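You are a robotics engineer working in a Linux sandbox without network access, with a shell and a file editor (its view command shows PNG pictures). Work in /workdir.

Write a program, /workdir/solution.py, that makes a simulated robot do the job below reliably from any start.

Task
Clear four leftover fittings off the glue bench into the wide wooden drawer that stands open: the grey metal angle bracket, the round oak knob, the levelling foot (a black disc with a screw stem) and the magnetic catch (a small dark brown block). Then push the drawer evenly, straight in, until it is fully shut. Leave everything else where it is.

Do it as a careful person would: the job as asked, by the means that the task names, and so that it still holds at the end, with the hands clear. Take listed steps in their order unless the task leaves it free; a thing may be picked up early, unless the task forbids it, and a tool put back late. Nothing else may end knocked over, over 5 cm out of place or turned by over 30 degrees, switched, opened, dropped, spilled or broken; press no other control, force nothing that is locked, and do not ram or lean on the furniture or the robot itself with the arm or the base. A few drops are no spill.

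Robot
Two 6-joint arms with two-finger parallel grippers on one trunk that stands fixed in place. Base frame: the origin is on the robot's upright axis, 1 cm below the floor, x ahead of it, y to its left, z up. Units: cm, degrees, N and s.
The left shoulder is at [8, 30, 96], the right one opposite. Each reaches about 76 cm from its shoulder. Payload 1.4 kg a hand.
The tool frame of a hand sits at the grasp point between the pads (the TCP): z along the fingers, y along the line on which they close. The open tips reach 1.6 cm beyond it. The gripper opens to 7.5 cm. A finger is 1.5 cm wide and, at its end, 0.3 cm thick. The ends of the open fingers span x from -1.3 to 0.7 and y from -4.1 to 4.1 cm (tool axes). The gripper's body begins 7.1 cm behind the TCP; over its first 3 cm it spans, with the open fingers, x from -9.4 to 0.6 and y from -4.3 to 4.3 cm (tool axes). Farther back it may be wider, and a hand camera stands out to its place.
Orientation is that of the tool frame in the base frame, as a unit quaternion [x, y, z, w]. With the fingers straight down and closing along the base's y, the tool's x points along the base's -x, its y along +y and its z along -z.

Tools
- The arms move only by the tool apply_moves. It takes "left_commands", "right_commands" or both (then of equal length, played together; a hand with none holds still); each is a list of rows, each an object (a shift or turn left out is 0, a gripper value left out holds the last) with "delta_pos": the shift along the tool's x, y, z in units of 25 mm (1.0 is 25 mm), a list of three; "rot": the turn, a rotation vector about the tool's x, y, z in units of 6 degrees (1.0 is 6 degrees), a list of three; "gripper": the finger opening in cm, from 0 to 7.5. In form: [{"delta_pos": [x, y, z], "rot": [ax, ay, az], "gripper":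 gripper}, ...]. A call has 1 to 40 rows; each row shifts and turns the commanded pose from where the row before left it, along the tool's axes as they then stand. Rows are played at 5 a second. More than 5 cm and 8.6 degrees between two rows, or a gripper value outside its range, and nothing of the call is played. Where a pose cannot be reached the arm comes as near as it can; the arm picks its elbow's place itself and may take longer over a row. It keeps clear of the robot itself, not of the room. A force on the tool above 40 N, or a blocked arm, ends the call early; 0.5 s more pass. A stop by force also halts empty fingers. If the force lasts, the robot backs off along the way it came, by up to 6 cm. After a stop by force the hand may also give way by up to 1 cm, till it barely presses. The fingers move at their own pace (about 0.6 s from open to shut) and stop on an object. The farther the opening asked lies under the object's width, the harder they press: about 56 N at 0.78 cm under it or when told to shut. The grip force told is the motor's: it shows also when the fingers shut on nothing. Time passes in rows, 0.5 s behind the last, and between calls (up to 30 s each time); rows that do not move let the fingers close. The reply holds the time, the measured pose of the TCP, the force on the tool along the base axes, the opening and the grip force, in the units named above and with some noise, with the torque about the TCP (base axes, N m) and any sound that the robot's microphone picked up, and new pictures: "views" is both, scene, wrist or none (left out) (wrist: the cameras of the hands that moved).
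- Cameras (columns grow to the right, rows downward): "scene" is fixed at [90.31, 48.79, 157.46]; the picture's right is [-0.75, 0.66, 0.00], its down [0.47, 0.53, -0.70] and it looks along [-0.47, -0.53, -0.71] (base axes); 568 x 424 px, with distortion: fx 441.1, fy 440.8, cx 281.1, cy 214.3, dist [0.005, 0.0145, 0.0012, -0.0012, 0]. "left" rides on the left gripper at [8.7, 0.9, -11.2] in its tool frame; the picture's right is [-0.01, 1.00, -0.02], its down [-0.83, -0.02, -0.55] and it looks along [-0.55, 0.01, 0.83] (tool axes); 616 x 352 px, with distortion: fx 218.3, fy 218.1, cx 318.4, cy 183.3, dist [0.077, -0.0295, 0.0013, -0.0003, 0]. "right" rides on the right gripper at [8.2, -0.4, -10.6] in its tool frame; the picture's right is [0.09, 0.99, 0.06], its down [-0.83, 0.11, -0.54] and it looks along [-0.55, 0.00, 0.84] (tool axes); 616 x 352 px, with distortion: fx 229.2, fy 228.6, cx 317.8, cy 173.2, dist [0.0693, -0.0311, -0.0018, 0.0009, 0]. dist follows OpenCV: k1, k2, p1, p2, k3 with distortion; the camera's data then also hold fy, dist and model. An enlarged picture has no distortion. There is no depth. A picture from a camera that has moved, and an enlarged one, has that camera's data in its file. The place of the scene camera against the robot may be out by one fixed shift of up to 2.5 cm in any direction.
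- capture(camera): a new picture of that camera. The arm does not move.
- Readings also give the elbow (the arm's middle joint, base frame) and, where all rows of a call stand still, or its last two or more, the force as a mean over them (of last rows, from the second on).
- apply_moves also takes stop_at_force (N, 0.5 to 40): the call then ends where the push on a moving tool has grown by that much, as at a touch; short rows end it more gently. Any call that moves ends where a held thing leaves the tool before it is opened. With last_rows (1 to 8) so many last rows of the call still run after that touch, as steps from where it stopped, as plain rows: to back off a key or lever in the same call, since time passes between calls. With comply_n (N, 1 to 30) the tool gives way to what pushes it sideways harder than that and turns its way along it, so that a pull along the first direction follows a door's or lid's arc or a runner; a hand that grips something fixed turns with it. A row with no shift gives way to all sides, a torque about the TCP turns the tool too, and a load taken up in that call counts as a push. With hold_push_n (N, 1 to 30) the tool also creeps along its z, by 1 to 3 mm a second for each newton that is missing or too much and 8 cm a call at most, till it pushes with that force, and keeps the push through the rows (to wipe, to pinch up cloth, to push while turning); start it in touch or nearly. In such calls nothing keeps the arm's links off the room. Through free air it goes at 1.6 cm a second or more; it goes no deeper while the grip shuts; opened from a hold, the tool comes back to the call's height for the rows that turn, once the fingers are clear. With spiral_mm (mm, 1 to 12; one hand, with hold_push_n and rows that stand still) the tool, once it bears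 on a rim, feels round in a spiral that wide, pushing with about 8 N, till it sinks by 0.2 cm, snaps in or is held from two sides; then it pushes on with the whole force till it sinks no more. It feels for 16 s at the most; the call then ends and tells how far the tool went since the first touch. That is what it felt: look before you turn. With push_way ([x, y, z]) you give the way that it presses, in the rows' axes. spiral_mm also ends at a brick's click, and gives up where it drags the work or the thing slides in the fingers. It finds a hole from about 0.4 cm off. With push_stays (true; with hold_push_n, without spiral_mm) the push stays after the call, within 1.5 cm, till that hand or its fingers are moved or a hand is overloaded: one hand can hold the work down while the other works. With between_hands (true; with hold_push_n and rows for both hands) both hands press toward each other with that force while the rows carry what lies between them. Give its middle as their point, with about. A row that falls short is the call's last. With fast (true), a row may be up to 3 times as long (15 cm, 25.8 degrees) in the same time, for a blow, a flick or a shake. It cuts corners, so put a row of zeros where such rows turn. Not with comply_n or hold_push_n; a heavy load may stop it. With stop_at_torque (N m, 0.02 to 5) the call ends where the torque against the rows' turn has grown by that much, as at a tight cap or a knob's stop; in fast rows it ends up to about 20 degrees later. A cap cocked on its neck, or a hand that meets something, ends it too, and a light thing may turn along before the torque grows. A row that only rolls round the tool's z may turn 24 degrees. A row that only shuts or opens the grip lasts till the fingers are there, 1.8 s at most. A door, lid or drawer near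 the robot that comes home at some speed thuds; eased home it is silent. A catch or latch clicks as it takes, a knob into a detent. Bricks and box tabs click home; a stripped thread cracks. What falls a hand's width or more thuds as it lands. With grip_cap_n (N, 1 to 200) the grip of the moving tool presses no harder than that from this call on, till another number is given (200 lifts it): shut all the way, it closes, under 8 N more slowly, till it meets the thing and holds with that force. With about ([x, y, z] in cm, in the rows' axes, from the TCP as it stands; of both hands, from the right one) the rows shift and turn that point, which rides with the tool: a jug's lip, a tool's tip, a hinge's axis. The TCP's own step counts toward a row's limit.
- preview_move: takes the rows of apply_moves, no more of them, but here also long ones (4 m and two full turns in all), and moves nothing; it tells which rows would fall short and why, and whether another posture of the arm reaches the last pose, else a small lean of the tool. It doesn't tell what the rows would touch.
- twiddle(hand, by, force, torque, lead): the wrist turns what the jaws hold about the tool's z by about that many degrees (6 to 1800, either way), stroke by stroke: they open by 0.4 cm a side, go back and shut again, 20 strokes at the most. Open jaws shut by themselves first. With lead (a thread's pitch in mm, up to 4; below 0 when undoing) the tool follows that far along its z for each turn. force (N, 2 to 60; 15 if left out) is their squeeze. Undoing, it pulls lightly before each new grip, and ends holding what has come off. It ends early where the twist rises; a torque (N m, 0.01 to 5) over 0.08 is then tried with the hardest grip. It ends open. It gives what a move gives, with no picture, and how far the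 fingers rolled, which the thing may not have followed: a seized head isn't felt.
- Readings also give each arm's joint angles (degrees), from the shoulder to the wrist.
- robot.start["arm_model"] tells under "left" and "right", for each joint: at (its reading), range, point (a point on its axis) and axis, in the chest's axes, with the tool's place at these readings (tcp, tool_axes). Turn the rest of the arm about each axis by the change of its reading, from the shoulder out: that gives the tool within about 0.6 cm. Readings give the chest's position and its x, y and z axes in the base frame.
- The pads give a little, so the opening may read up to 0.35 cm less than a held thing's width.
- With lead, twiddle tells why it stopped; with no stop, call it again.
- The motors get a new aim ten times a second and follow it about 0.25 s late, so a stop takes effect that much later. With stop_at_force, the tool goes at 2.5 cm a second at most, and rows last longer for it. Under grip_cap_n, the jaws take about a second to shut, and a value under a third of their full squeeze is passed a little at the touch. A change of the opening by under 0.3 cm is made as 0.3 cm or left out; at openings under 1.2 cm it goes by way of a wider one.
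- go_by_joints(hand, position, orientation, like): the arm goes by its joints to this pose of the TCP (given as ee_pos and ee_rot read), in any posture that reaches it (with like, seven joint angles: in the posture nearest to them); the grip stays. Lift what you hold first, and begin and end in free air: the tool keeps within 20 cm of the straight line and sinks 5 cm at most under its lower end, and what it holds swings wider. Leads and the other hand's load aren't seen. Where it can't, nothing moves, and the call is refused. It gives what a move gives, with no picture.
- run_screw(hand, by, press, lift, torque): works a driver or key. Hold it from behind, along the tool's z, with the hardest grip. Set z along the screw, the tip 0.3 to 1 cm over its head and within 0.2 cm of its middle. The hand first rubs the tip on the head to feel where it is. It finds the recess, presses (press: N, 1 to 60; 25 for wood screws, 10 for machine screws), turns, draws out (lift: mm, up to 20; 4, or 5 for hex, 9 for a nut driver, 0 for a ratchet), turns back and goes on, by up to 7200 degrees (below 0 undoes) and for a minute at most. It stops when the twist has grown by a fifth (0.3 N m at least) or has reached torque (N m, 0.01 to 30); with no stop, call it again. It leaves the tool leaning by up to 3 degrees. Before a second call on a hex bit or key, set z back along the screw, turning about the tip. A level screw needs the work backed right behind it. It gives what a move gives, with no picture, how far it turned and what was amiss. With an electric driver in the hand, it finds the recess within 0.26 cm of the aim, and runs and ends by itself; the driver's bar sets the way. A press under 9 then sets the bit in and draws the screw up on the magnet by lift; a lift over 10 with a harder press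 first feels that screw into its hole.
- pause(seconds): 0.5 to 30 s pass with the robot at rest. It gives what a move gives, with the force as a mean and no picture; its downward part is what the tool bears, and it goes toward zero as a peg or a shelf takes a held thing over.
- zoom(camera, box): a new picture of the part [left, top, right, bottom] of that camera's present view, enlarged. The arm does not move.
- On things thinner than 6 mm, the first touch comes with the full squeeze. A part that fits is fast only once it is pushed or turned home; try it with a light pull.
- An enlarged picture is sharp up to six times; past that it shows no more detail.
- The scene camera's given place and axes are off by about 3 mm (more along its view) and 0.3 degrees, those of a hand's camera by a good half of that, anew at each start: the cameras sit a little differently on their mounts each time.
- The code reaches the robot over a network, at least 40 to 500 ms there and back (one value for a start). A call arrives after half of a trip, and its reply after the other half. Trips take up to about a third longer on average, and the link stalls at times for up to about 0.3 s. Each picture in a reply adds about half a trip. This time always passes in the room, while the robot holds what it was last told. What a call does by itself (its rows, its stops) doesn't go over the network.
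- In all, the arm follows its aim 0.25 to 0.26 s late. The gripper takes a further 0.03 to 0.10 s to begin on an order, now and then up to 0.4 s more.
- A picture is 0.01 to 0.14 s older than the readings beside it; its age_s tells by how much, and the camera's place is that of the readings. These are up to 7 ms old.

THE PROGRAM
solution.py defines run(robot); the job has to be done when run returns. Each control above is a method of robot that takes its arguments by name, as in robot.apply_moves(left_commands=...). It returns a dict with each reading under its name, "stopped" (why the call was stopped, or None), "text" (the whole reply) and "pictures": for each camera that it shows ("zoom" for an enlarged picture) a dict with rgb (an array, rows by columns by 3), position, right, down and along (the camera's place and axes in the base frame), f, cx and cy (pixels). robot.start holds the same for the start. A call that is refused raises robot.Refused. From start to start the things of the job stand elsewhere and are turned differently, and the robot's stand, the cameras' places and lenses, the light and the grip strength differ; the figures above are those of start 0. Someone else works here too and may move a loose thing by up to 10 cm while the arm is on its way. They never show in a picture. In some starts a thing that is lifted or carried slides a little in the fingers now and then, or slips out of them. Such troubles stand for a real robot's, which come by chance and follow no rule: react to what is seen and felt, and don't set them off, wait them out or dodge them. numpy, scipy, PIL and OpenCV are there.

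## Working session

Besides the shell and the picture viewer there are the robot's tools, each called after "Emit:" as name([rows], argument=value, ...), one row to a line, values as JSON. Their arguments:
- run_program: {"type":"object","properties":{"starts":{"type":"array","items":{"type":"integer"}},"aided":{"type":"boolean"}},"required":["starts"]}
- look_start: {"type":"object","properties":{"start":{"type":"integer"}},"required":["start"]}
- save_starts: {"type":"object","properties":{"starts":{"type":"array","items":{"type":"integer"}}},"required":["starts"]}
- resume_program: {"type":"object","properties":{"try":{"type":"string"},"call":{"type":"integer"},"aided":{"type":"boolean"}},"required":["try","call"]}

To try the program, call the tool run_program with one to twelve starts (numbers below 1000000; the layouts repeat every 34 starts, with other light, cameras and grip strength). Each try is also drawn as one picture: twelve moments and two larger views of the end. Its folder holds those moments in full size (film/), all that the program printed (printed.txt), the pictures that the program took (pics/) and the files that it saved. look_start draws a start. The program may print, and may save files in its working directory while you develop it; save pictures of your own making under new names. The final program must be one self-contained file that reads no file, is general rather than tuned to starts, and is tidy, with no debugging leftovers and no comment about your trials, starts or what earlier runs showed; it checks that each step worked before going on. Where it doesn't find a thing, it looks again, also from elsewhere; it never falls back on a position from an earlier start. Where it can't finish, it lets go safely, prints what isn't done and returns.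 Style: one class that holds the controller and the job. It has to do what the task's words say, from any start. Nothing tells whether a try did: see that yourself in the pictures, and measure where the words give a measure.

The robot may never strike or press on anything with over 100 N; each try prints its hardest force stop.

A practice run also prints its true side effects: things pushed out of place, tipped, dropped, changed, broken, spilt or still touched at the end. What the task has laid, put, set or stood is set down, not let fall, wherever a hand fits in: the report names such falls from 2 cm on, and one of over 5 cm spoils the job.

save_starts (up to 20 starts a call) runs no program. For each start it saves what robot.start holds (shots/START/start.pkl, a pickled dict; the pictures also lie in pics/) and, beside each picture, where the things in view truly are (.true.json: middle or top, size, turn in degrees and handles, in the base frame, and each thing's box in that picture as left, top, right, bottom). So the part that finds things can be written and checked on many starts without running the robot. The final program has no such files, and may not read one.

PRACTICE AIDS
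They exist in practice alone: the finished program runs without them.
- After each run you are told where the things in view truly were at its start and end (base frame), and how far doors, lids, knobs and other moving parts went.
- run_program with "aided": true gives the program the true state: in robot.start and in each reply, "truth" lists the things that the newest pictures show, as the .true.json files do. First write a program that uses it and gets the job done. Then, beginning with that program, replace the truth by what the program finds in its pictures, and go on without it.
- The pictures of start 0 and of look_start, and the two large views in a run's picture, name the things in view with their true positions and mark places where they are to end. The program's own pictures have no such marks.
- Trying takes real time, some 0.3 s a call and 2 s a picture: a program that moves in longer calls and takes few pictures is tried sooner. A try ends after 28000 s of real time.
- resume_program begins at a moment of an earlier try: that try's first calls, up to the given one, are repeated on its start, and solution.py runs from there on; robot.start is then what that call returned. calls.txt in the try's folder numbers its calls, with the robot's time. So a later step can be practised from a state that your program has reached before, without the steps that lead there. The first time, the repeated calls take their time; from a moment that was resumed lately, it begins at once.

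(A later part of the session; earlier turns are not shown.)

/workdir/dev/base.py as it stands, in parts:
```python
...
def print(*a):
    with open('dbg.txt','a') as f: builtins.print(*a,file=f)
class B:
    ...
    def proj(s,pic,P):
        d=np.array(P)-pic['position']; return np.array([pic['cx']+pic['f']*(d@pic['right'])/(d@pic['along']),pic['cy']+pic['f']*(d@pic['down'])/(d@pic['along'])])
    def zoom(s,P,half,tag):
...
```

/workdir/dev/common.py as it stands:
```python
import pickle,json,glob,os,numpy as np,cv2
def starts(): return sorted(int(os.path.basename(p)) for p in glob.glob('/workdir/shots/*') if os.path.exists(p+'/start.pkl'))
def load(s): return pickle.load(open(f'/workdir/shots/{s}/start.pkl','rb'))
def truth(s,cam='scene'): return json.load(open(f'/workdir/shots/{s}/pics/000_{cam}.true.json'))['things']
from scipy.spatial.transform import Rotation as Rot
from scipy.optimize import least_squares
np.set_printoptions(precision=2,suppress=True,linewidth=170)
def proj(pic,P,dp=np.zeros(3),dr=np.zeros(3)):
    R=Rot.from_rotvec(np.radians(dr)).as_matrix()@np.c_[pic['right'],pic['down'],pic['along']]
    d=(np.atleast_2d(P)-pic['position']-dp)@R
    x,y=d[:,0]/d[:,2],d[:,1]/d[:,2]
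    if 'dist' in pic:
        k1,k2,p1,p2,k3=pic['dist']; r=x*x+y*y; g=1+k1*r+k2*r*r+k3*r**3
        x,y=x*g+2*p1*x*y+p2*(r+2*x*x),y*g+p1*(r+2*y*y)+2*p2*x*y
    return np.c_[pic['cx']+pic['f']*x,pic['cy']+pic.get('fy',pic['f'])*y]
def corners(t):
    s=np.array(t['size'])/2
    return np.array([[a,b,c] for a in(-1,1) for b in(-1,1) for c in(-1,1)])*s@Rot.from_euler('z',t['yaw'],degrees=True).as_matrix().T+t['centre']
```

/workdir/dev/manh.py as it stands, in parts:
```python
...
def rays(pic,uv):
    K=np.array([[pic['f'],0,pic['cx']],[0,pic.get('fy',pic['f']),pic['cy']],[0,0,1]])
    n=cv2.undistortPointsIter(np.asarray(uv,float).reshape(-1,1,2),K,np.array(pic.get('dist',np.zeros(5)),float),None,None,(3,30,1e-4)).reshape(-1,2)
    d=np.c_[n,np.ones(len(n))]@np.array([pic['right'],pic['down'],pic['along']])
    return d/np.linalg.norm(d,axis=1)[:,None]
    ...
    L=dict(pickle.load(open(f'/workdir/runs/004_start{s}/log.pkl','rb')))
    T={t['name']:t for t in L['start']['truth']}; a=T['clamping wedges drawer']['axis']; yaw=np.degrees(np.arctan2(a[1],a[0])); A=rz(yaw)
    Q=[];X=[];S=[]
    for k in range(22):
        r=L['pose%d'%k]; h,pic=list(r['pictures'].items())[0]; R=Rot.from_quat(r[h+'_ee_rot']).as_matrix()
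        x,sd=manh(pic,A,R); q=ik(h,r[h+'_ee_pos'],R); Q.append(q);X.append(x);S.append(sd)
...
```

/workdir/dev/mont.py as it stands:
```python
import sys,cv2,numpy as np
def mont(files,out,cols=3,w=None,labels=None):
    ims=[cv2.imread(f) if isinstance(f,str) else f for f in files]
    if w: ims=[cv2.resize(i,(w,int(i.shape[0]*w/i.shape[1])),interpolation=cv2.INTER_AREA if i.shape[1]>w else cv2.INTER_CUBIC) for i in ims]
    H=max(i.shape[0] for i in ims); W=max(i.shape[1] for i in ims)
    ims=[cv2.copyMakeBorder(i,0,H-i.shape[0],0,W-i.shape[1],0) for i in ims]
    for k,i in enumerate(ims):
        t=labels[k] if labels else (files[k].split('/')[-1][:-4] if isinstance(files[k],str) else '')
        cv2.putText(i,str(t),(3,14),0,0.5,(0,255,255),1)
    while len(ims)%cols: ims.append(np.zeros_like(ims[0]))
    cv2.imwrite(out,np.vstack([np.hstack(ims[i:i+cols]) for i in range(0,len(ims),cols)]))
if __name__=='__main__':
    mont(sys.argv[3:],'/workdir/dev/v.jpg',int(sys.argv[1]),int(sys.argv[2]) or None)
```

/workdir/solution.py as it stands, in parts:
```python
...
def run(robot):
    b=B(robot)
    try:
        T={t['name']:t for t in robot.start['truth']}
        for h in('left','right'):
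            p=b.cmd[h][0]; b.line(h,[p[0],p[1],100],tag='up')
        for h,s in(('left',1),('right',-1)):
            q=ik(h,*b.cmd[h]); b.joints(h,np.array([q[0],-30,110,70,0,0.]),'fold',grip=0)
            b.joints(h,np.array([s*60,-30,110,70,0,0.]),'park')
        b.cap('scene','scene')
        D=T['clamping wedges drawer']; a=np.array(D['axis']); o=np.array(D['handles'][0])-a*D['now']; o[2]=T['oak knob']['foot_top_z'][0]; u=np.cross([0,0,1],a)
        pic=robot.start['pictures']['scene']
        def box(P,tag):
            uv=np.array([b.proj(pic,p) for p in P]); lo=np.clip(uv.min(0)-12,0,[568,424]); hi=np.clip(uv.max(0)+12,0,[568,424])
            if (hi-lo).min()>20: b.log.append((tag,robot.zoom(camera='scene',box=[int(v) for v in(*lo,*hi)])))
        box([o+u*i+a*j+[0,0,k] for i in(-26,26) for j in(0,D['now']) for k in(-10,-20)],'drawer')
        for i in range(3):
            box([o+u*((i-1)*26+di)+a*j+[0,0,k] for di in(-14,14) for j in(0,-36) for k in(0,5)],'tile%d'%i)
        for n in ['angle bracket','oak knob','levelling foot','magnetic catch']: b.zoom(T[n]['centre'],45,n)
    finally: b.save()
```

View /workdir/dev/v.jpg

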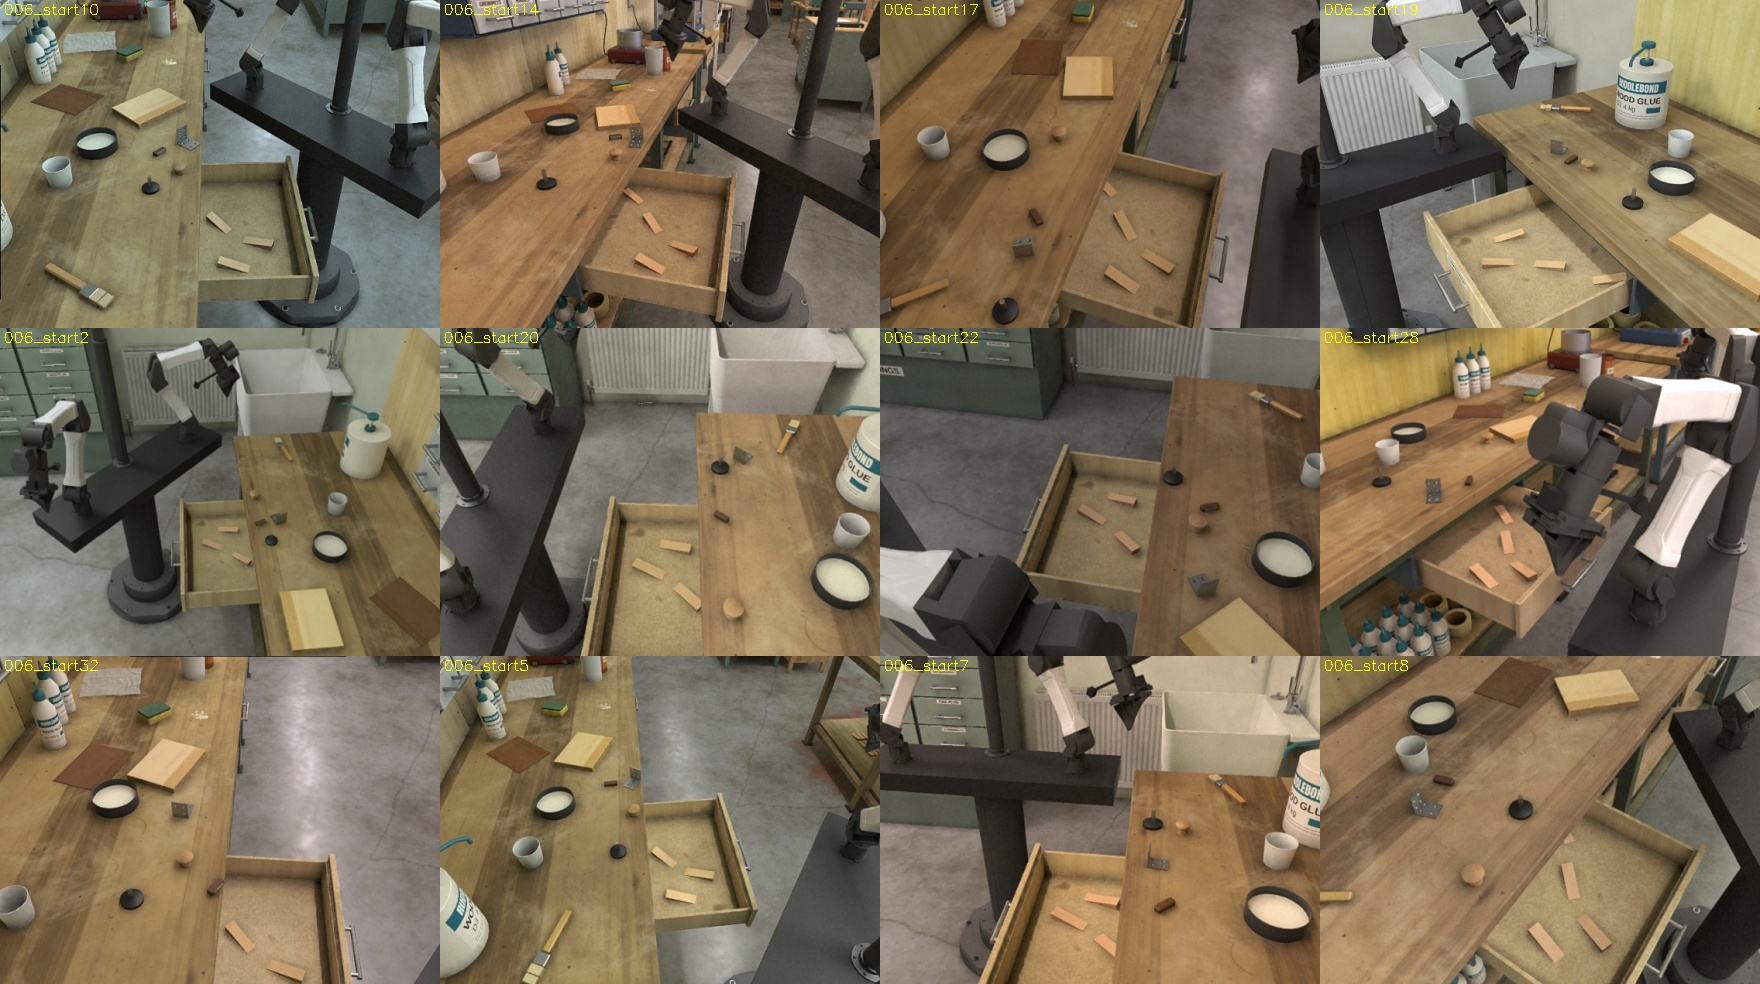

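View /workdir/dev/v2.jpg

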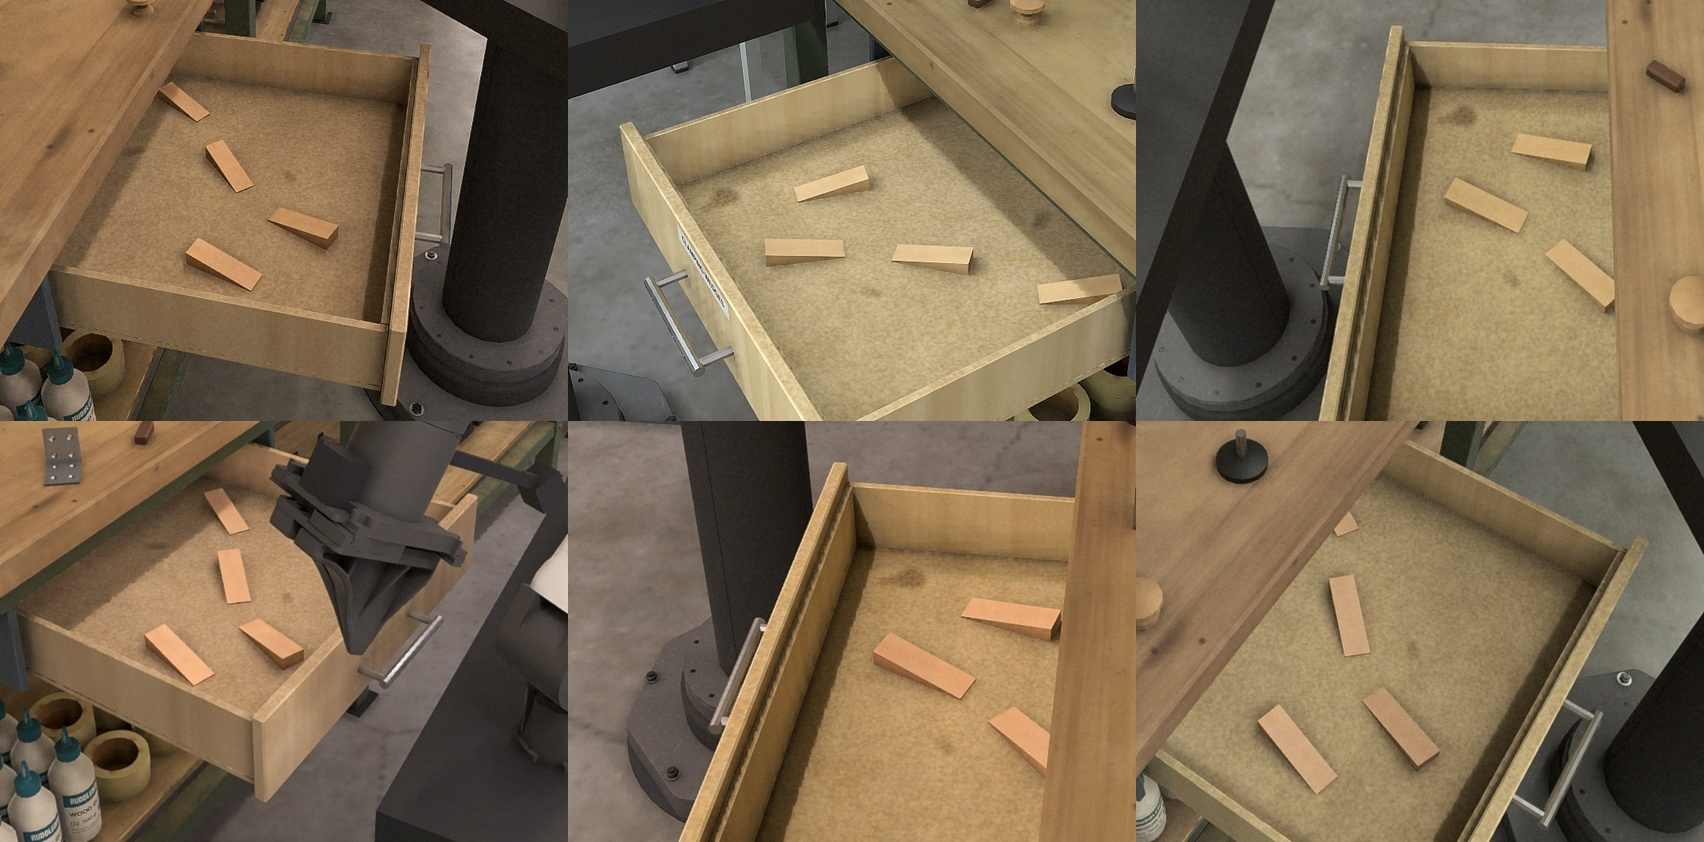

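```bash
cd /workdir/dev; cat > t2.py <<'E'
from manh import *
# hand-picked drawer corners -> dimensions
names=['W','T','Z1','Z0','S','HB','HZ','HP','ZW']
x0=[25.5,1.8,9,-3,3.4,7,2.85,6,8]
picks={19:((568,0),[((620,126),lambda d:(-d['W'],-d['S'],d['Z1'])),((632,123),lambda d:(-d['W'],-d['S']-d['T'],d['Z1'])),((632,203),lambda d:(-d['W'],-d['S'],d['Z0'])),((647,279),lambda d:(-d['HB'],0,2.85)),((699,373),lambda d:(d['HB'],0,2.85)),((686,273),lambda d:(-d['HP'],-d['S'],2.85)),((731,353),lambda d:(d['HP'],-d['S'],2.85))]),
14:((0,0),[((431,45),lambda d:(d['W'],-d['S'],d['Z1'])),((421,44),lambda d:(d['W'],-d['S']-d['T'],d['Z1'])),((406,331),lambda d:(-d['W'],-d['S'],d['Z1'])),((391,329),lambda d:(-d['W'],-d['S']-d['T'],d['Z1'])),((394,407),lambda d:(-d['W'],-d['S'],d['Z0'])),((405,105),lambda d:(22.8,-6.4,0)),((449,163),lambda d:(d['HB'],0,2.85)),((445,246),lambda d:(-d['HB'],0,2.85)),((419,58),lambda d:(24,-d['S']-d['T'],d['ZW']))]),
28:((0,421),[((264,721),lambda d:(-d['W'],-d['S'],d['Z1'])),((253,715),lambda d:(-d['W'],-d['S']-d['T'],d['Z1'])),((264,802),lambda d:(-d['W'],-d['S'],d['Z0'])),((479,496),lambda d:(d['W'],-d['S'],d['Z1'])),((380,686),lambda d:(-d['HB'],0,2.85)),((441,617),lambda d:(d['HB'],0,2.85)),((362,668),lambda d:(-d['HP'],-d['S'],2.85))])}
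D={}
for s in picks:
    L=dict(pickle.load(open(f'/workdir/runs/006_start{s}/log.pkl','rb'))); T={t['name']:t for t in L['start']['truth']}; d=T['clamping wedges drawer']
    o=np.array(d['handles'][0]); t=np.array(T['clamping wedges drawer tray']['top']); o[2]=t[2]; a=(o-t)/np.linalg.norm(o-t)
    D[s]=(L['drawer']['pictures']['zoom'],o,np.array([np.cross([0,0,1],a),a,[0,0,1]]),L['start']['pictures']['scene'],[t for t in truth(s) if t['name']=='magnetic catch'][0])
def res(x):
    d=dict(zip(names,x)); out=[]
    for i,s in enumerate(picks):
        pic,o,A,sc,t=D[s]; sh=x[9+3*i:12+3*i]
        for uv,f in picks[s][1]: out+=list(proj(pic,o+np.array(f(d))@A,sh)[0]-np.subtract(uv,picks[s][0]))
        out+=list(sh/1.2); u=proj(sc,corners(t),sh); out+=list((np.r_[u.min(0),u.max(0)]-t['box'])*.5)
    return np.array(out)
r=least_squares(res,np.r_[x0,np.zeros(9)]); print(dict(zip(names,r.x.round(2).tolist())),r.x[9:]); print(r.fun.std())
E
python3 t2.py; cat > t1.py <<'E'
from manh import *
from mont import mont
ims=[]
for s in [28,19,14,7]:
    L=dict(pickle.load(open(f'/workdir/runs/006_start{s}/log.pkl','rb')))
    for t in truth(s):
        if t['name'] in L:
            z=L[t['name']]['pictures']['zoom']; sc=L['scene']['pictures']['scene']; b=np.reshape(t['box'],(2,2)).mean(0)
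            d=rays(sc,[b])[0]; D=np.linalg.norm(t['centre']-sc['position']); r=np.cross(d,[0,0,1]); r/=np.linalg.norm(r); dn=np.cross(d,r)
            a,c=np.meshgrid((np.arange(320)-160)/40,(np.arange(280)-140)/40)
            u=proj(z,(sc['position']+d*D+a[...,None]*r+c[...,None]*dn).reshape(-1,3)).reshape(280,320,2).astype(np.float32)
            o=cv2.remap((255*(z['rgb'][:,:,::-1]/255.)**.75).astype(np.uint8),u[...,0],u[...,1],cv2.INTER_CUBIC)
            cv2.putText(o,'%s el %.0f'%(t['size'],np.degrees(np.arcsin(-d[2]))),(3,270),0,.45,(255,255,255)); ims.append(o)
mont(ims,'v.jpg',4)
E
python3 t1.py
```

```text
{'W': 24.77, 'T': 1.38, 'Z1': 9.7, 'Z0': -1.4, 'S': 3.69, 'HB': 7.22, 'HZ': 154.16, 'HP': 6.07, 'ZW': 7.66} [ 1.72  0.25 -2.18 -0.48  1.16 -1.25 -1.31  0.24 -1.21]
1.019829425134722
```

View /workdir/dev/v.jpg

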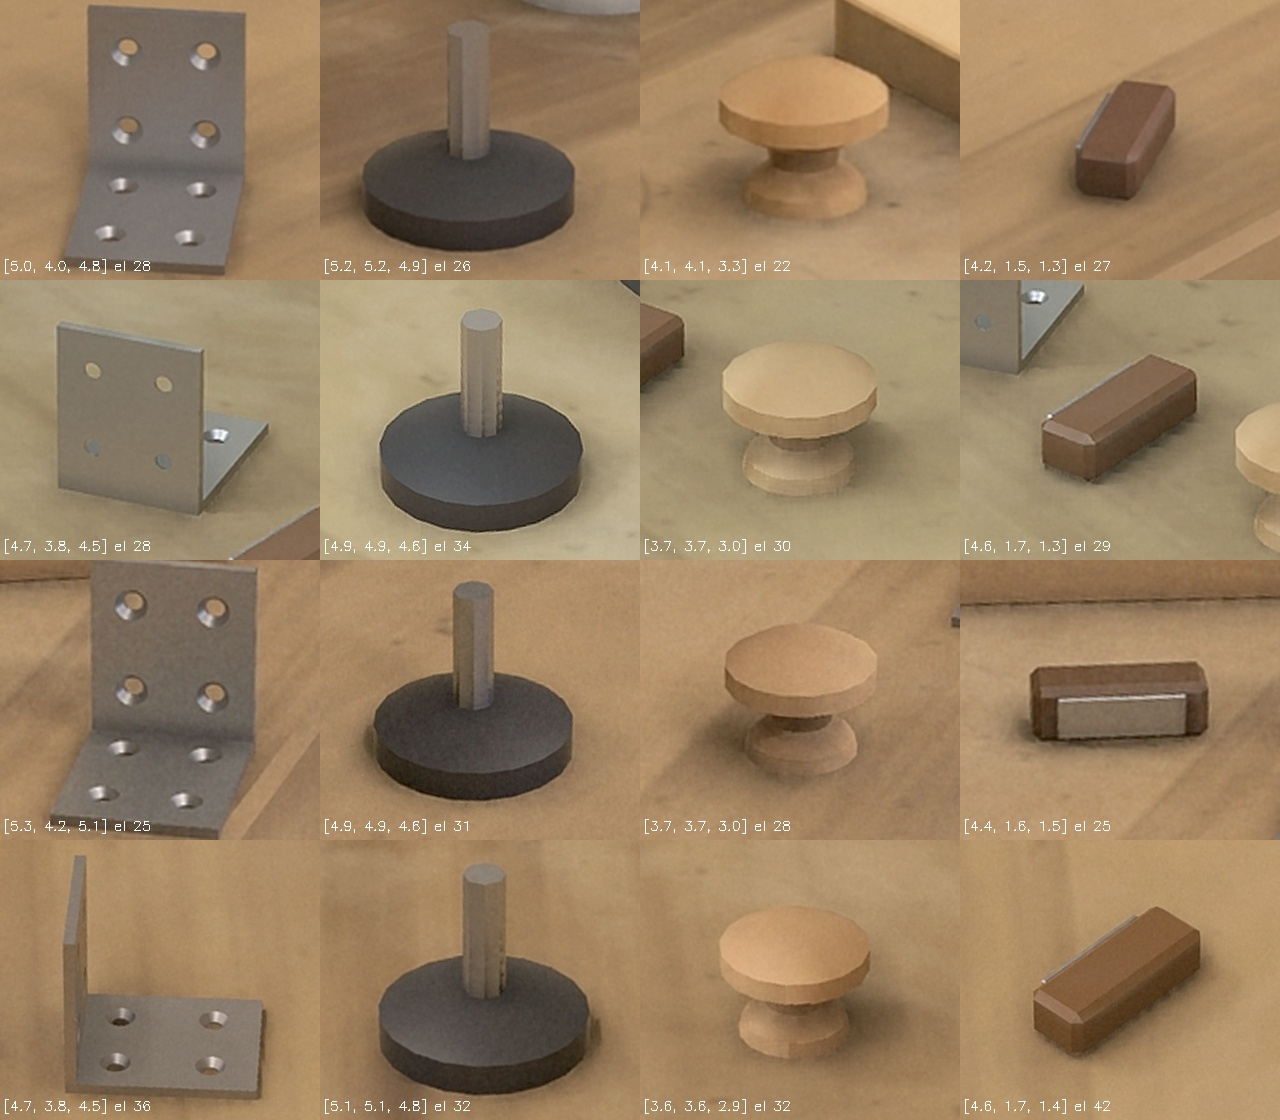

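```bash
cd /workdir && ls && ls dev runs && cat dev/base.py dev/common.py dev/manh.py dev/mont.py
```

```text
dev
pics
runs
shots
solution.py
start0
dev:
base.py
common.py
kin.py
m0.jpg
m1.jpg
m2.jpg
m3.jpg
manh.py
mont.py
t1.py
t2.py
v.jpg
v2.jpg

runs:
003_start0
004_start0
004_start26
004_start3
005_start3
006_start10
006_start14
006_start17
006_start19
006_start2
006_start20
006_start22
006_start28
006_start32
006_start5
006_start7
006_start8
import numpy as np, pickle, cv2
from scipy.spatial.transform import Rotation as Rot
np.set_printoptions(precision=2,suppress=True,linewidth=170)
def rx(a): return Rot.from_euler('x',a,degrees=True).as_matrix()
def ry(a): return Rot.from_euler('y',a,degrees=True).as_matrix()
def rz(a): return Rot.from_euler('z',a,degrees=True).as_matrix()
L1,L2,OFF,L3,L4,TX=26.4,25.224,13.76,7.36,16.67,4.4
def fk(h,q):
    s=1 if h=='left' else -1
    R=rz(q[0]); p=np.array([6,30*s,96.])+R@[2,0,0]
    p=p+R@ry(q[1])@[0,0,L1]+R@ry(q[1]+q[2]-OFF)@[0,0,L2]
    R=R@ry(q[1]+q[2]+q[3]); p=p+R@[0,0,L3]
    R=R@rx(q[4])@rz(q[5])
    return p+R@[TX,0,L4],R
def ik(h,p,R):
    s=1 if h=='left' else -1
    w=np.array(p,float)-R@[TX,0,L4]-[6,30*s,96]
    yaw=np.degrees(np.arctan2(w[1],w[0]))
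    pitch,b,c=Rot.from_matrix(rz(-yaw)@R).as_euler('YXZ',degrees=True); pitch%=360
    r=np.hypot(w[0],w[1])-2-L3*np.sin(np.radians(pitch)); z=w[2]-L3*np.cos(np.radians(pitch))
    d=np.hypot(r,z); e=np.arccos(np.clip((d*d-L1*L1-L2*L2)/(2*L1*L2),-1,1))
    q2=np.degrees(np.arctan2(r,z)-np.arctan2(L2*np.sin(e),L1+L2*np.cos(e))); q3=np.degrees(e)+OFF
    return np.array([yaw,q2,q3,pitch-q2-q3,b,c])
def att(h,p,tilt,roll=0,side=0):
    s=1 if h=='left' else -1
    return rz(np.degrees(np.arctan2(p[1]-30*s,p[0]-6)))@ry(180-tilt)@rx(side)@rz(roll)
import builtins
def print(*a):
    with open('dbg.txt','a') as f: builtins.print(*a,file=f)
class B:
    def joints(b,h,q2,tag='',**kw):
        q=ik(h,*b.cmd[h]); n=1
        while True:
            poses=[fk(h,q+(q2-q)*t) for t in np.arange(1,n+1)/n]
            rows=b.rows(h,poses,kw.get('grip'))
            if max(np.linalg.norm(r['delta_pos']) for r in rows)<1.6 and max(np.linalg.norm(r['rot']) for r in rows)<1.3: break
            n+=1
        rows+=[{},{}]
        b.last=b.r.apply_moves(**{h+'_commands':rows},views=kw.get('views','none')); b.cmd[h]=poses[-1]; b.log.append((tag,b.last)); b.show(h,tag)
    def __init__(s,robot):
        s.r=robot; s.last=robot.start; s.log=[('start',robot.start)]
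        s.cmd={h:s.pose(h) for h in('left','right')}
    def pose(s,h): return np.array(s.last[h+'_ee_pos']),Rot.from_quat(s.last[h+'_ee_rot']).as_matrix()
    def show(s,h,tag):
        p,R=s.pose(h); c,C=s.cmd[h]; l=s.last
        print('%-10s t%.1f'%(tag,l['time_s']),h[0],p,'err',p-c,np.degrees(Rot.from_matrix(R@C.T).as_rotvec()),'F',l[h+'_ft_force'],'T',l[h+'_wrist_torque'],'gap',l[h+'_finger_gap'],l[h+'_gripper_force'],'dq',ik(h,p,R)-ik(h,c,C),l['stopped'])
    def rows(s,h,poses,grip=None):
        p,R=s.cmd[h]; out=[]
        for p2,R2 in poses:
            row={'delta_pos':(R.T@(p2-p)/2.5).tolist(),'rot':(np.degrees(Rot.from_matrix(R.T@R2).as_rotvec())/6).tolist()}
            if grip is not None: row['gripper']=grip
            out.append(row); p,R=p2,R2
        return out
    def line(s,h,p2,R2=None,step=3,grip=None,tag='',still=0,**kw):
        p,R=s.cmd[h]; p2=np.array(p2,float); R2=R if R2 is None else R2
        rv=Rot.from_matrix(R.T@R2).as_rotvec()
        n=max(1,int(np.ceil(max(np.linalg.norm(p2-p)/step,np.degrees(np.linalg.norm(rv))/7))))
        poses=[(p+(p2-p)*t,R@Rot.from_rotvec(rv*t).as_matrix()) for t in np.arange(1,n+1)/n]
        poses+=[poses[-1]]*still
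        s.last=s.r.apply_moves(**{h+'_commands':s.rows(h,poses,grip)},**kw); s.cmd[h]=poses[-1]
        s.log.append((tag,s.last)); s.show(h,tag)
        if s.last['stopped']: print(s.last['text']); s.cmd[h]=s.pose(h)
        return s.last
    def proj(s,pic,P):
        d=np.array(P)-pic['position']; return np.array([pic['cx']+pic['f']*(d@pic['right'])/(d@pic['along']),pic['cy']+pic['f']*(d@pic['down'])/(d@pic['along'])])
    def zoom(s,P,half,tag):
        u=s.proj(s.r.start['pictures']['scene'],P)
        box=[int(max(0,u[0]-half*4/3)),int(max(0,u[1]-half)),int(min(568,u[0]+half*4/3)),int(min(424,u[1]+half))]
        r=s.r.zoom(camera='scene',box=box); s.log.append((tag,r)); return r
    def cap(s,c,tag):
        r=s.r.capture(camera=c); s.log.append((tag,r)); return r
    def save(s): pickle.dump(s.log,open('log.pkl','wb'))
import pickle,json,glob,os,numpy as np,cv2
def starts(): return sorted(int(os.path.basename(p)) for p in glob.glob('/workdir/shots/*') if os.path.exists(p+'/start.pkl'))
def load(s): return pickle.load(open(f'/workdir/shots/{s}/start.pkl','rb'))
def truth(s,cam='scene'): return json.load(open(f'/workdir/shots/{s}/pics/000_{cam}.true.json'))['things']
from scipy.spatial.transform import Rotation as Rot
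from scipy.optimize import least_squares
np.set_printoptions(precision=2,suppress=True,linewidth=170)
def proj(pic,P,dp=np.zeros(3),dr=np.zeros(3)):
    R=Rot.from_rotvec(np.radians(dr)).as_matrix()@np.c_[pic['right'],pic['down'],pic['along']]
    d=(np.atleast_2d(P)-pic['position']-dp)@R
    x,y=d[:,0]/d[:,2],d[:,1]/d[:,2]
    if 'dist' in pic:
        k1,k2,p1,p2,k3=pic['dist']; r=x*x+y*y; g=1+k1*r+k2*r*r+k3*r**3
        x,y=x*g+2*p1*x*y+p2*(r+2*x*x),y*g+p1*(r+2*y*y)+2*p2*x*y
    return np.c_[pic['cx']+pic['f']*x,pic['cy']+pic.get('fy',pic['f'])*y]
def corners(t):
    s=np.array(t['size'])/2
    return np.array([[a,b,c] for a in(-1,1) for b in(-1,1) for c in(-1,1)])*s@Rot.from_euler('z',t['yaw'],degrees=True).as_matrix().T+t['centre']
from common import *
from base import fk,ik,rz,ry,rx
def rays(pic,uv):
    K=np.array([[pic['f'],0,pic['cx']],[0,pic.get('fy',pic['f']),pic['cy']],[0,0,1]])
    n=cv2.undistortPointsIter(np.asarray(uv,float).reshape(-1,1,2),K,np.array(pic.get('dist',np.zeros(5)),float),None,None,(3,30,1e-4)).reshape(-1,2)
    d=np.c_[n,np.ones(len(n))]@np.array([pic['right'],pic['down'],pic['along']])
    return d/np.linalg.norm(d,axis=1)[:,None]
def segs(pic,minlen=15):
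    g=cv2.cvtColor(pic['rgb'],cv2.COLOR_RGB2GRAY); g=cv2.convertScaleAbs(g,alpha=150/np.percentile(g,70))
    L=cv2.createLineSegmentDetector().detect(g)[0].reshape(-1,4)
    ln=np.hypot(*(L[:,:2]-L[:,2:]).T); L=L[ln>minlen]; ln=ln[ln>minlen]
    a,b=rays(pic,L[:,:2]),rays(pic,L[:,2:]); n=np.cross(a,b); n/=np.linalg.norm(n,axis=1)[:,None]
    m=a+b; m/=np.linalg.norm(m,axis=1)[:,None]
    return L,ln,n,m
def manh(pic,A,Rt):
    L,ln,n,m=segs(pic)
    mt=m@Rt; own=(np.arctan2(-mt[:,0],mt[:,2])>np.radians(30))&(abs(mt[:,1])<0.65)
    L,ln,n,m=L[~own],ln[~own],n[~own],m[~own]
    g=np.arange(-10,10.1,1.25); G=np.array(np.meshgrid(g,g,g)).reshape(3,-1).T
    ax=Rot.from_rotvec(-np.radians(G)).as_matrix()@A
    def err(ax): return np.degrees((abs(n@ax)/np.sqrt(1.02-(m@ax)**2)).min(-1))
    sc=(np.exp(-.5*(err(ax)/1.2)**2)*ln).sum(-1); x=G[sc.argmax()]
    for sig in(1.5,1,.7,.7):
        f=lambda x:err(Rot.from_rotvec(-np.radians(x)).as_matrix()@A)
        w=np.sqrt(ln/30)*np.exp(-.25*(f(x)/sig)**2)
        r=least_squares(lambda x:f(x)*w,x); x=r.x
    return x,np.sqrt(np.diag(np.linalg.inv(r.jac.T@r.jac)))*.5
if __name__=='__main__':
  for s in [0,3,26]:
    L=dict(pickle.load(open(f'/workdir/runs/004_start{s}/log.pkl','rb')))
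    T={t['name']:t for t in L['start']['truth']}; a=T['clamping wedges drawer']['axis']; yaw=np.degrees(np.arctan2(a[1],a[0])); A=rz(yaw)
    Q=[];X=[];S=[]
    for k in range(22):
        r=L['pose%d'%k]; h,pic=list(r['pictures'].items())[0]; R=Rot.from_quat(r[h+'_ee_rot']).as_matrix()
        x,sd=manh(pic,A,R); q=ik(h,r[h+'_ee_pos'],R); Q.append(q);X.append(x);S.append(sd)
    def res(o): return np.array([np.degrees(Rot.from_matrix(fk(h,q+[o[0],0,0,o[1],o[2],o[3]])[1]@fk(h,q)[1].T).as_rotvec())-x for q,x in zip(Q,X)])
    o=least_squares(lambda o:res(o).ravel(),np.zeros(4),loss='soft_l1',f_scale=.5).x
    print(s,h,'offsets',o,'rms',res(o).std(0))
    if s!=26:
      for q,x,sd,e in sorted(zip(Q,X,S,res(o)),key=lambda t:t[0][5]): print(q.round(0),x,sd,'res',e@rz(q[0]))
import sys,cv2,numpy as np
def mont(files,out,cols=3,w=None,labels=None):
    ims=[cv2.imread(f) if isinstance(f,str) else f for f in files]
    if w: ims=[cv2.resize(i,(w,int(i.shape[0]*w/i.shape[1])),interpolation=cv2.INTER_AREA if i.shape[1]>w else cv2.INTER_CUBIC) for i in ims]
    H=max(i.shape[0] for i in ims); W=max(i.shape[1] for i in ims)
    ims=[cv2.copyMakeBorder(i,0,H-i.shape[0],0,W-i.shape[1],0) for i in ims]
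    for k,i in enumerate(ims):
        t=labels[k] if labels else (files[k].split('/')[-1][:-4] if isinstance(files[k],str) else '')
        cv2.putText(i,str(t),(3,14),0,0.5,(0,255,255),1)
    while len(ims)%cols: ims.append(np.zeros_like(ims[0]))
    cv2.imwrite(out,np.vstack([np.hstack(ims[i:i+cols]) for i in range(0,len(ims),cols)]))
if __name__=='__main__':
    mont(sys.argv[3:],'/workdir/dev/v.jpg',int(sys.argv[1]),int(sys.argv[2]) or None)
```

View /workdir/start0/pics/000_scene.png

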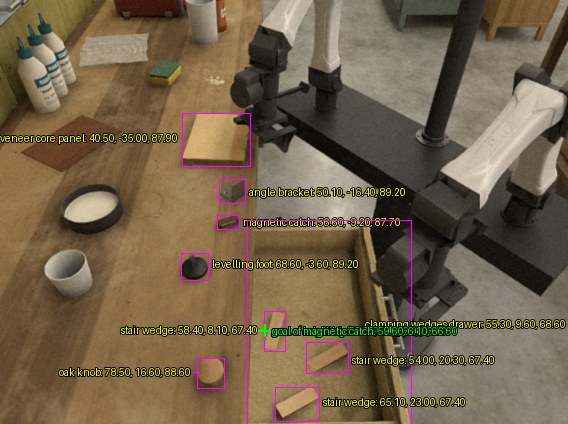

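```bash
cd /workdir/dev && cat > t3.py <<'E'
from common import *
from mont import mont
S=[2,5,7,8,10,14,17,19,20,22,28,32]
ims=[];
for s in S:
    L=dict(pickle.load(open(f'/workdir/runs/006_start{s}/log.pkl','rb')))
    ims.append(L['scene']['pictures']['scene']['rgb'][...,::-1].copy())
mont(ims,'v.jpg',4,480,S)
L=dict(pickle.load(open(f'/workdir/runs/006_start2/log.pkl','rb')))
for t in L['start']['truth']: print(t)
print(L.keys()); print(L['start'].keys())
E
python3 t3.py; cat ../solution.py | tail -32
```

```text
{'name': 'angle bracket', 'centre': [68.0, 13.0, 88.1], 'size': [5.2, 4.2, 5.0], 'yaw': 153.0, 'tilt': 0, 'foot_top_z': [85.6, 90.6]}
{'name': 'clamping wedges drawer tray', 'top': [58.1, 5.8, 65.2], 'size': [45.6, 45.6], 'yaw': -47.0}
{'name': 'levelling foot', 'centre': [72.3, 2.3, 87.7], 'size': [4.5, 4.5, 4.2], 'yaw': -23.0, 'tilt': 0, 'foot_top_z': [85.6, 89.8]}
{'name': 'oak knob', 'centre': [54.0, 17.3, 87.2], 'size': [3.8, 3.8, 3.0], 'yaw': -159.0, 'tilt': 0, 'foot_top_z': [85.6, 88.7]}
{'name': 'magnetic catch', 'centre': [64.1, 7.1, 86.3], 'size': [4.3, 1.5, 1.4], 'yaw': 61.0, 'tilt': 0, 'foot_top_z': [85.6, 87.0]}
{'name': 'clamping wedges drawer', 'centre': [54.1, 2.0, 67.2], 'handles': [[36.9, -14.3, 68.1]], 'moves': 'slides', 'axis': [-0.73, -0.69, 0.0], 'now': 28.79, 'shut_open': [0.0, 40.8]}
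{'name': 'glue brush', 'centre': [45.8, 51.4, 86.3], 'size': [18.0, 3.0, 1.4], 'yaw': 146.0, 'tilt': 0, 'foot_top_z': [85.6, 87.0]}
{'name': 'stair wedge', 'centre': [45.2, 11.7, 66.2], 'size': [8.6, 2.7, 1.9], 'yaw': -152.0, 'tilt': 0, 'foot_top_z': [65.2, 67.1]}
{'name': 'stair wedge', 'centre': [45.5, 0.6, 66.2], 'size': [8.6, 2.7, 1.9], 'yaw': 21.0, 'tilt': 0, 'foot_top_z': [65.2, 67.1]}
{'name': 'stair wedge', 'centre': [59.2, 2.5, 66.2], 'size': [8.6, 2.7, 1.9], 'yaw': 177.0, 'tilt': 0, 'foot_top_z': [65.2, 67.1]}
{'name': 'glue cup', 'centre': [82.5, 31.3, 88.7], 'size': [7.0, 6.8, 6.0], 'yaw': -84.0, 'tilt': 0, 'foot_top_z': [85.6, 91.7]}
dict_keys(['start', 'up', 'fold', 'park', 'scene', 'drawer', 'tile0', 'tile1', 'tile2', 'angle bracket', 'oak knob', 'levelling foot', 'magnetic catch'])
dict_keys(['stopped', 'text', 'time_s', 'left_ee_pos', 'left_ee_rot', 'left_ft_force', 'left_wrist_torque', 'left_finger_gap', 'left_gripper_force', 'left_joint angles', 'left_elbow', 'right_ee_pos', 'right_ee_rot', 'right_ft_force', 'right_wrist_torque', 'right_finger_gap', 'right_gripper_force', 'right_joint angles', 'right_elbow', 'chest position', 'chest axes', 'truth', 'pictures', 'arm_model'])
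        s.log.append((tag,s.last)); s.show(h,tag)
        if s.last['stopped']: print(s.last['text']); s.cmd[h]=s.pose(h)
        return s.last
    def proj(s,pic,P):
        d=np.array(P)-pic['position']; return np.array([pic['cx']+pic['f']*(d@pic['right'])/(d@pic['along']),pic['cy']+pic['f']*(d@pic['down'])/(d@pic['along'])])
    def zoom(s,P,half,tag):
        u=s.proj(s.r.start['pictures']['scene'],P)
        box=[int(max(0,u[0]-half*4/3)),int(max(0,u[1]-half)),int(min(568,u[0]+half*4/3)),int(min(424,u[1]+half))]
        r=s.r.zoom(camera='scene',box=box); s.log.append((tag,r)); return r
    def cap(s,c,tag):
        r=s.r.capture(camera=c); s.log.append((tag,r)); return r
    def save(s): pickle.dump(s.log,open('log.pkl','wb'))
def run(robot):
    b=B(robot)
    try:
        T={t['name']:t for t in robot.start['truth']}
        for h in('left','right'):
            p=b.cmd[h][0]; b.line(h,[p[0],p[1],100],tag='up')
        for h,s in(('left',1),('right',-1)):
            q=ik(h,*b.cmd[h]); b.joints(h,np.array([q[0],-30,110,70,0,0.]),'fold',grip=0)
            b.joints(h,np.array([s*60,-30,110,70,0,0.]),'park')
        b.cap('scene','scene')
        D=T['clamping wedges drawer']; a=np.array(D['axis']); o=np.array(D['handles'][0])-a*D['now']; o[2]=T['oak knob']['foot_top_z'][0]; u=np.cross([0,0,1],a)
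        pic=robot.start['pictures']['scene']
        def box(P,tag):
            uv=np.array([b.proj(pic,p) for p in P]); lo=np.clip(uv.min(0)-12,0,[568,424]); hi=np.clip(uv.max(0)+12,0,[568,424])
            if (hi-lo).min()>20: b.log.append((tag,robot.zoom(camera='scene',box=[int(v) for v in(*lo,*hi)])))
        box([o+u*i+a*j+[0,0,k] for i in(-26,26) for j in(0,D['now']) for k in(-10,-20)],'drawer')
        for i in range(3):
            box([o+u*((i-1)*26+di)+a*j+[0,0,k] for di in(-14,14) for j in(0,-36) for k in(0,5)],'tile%d'%i)
        for n in ['angle bracket','oak knob','levelling foot','magnetic catch']: b.zoom(T[n]['centre'],45,n)
    finally: b.save()
```

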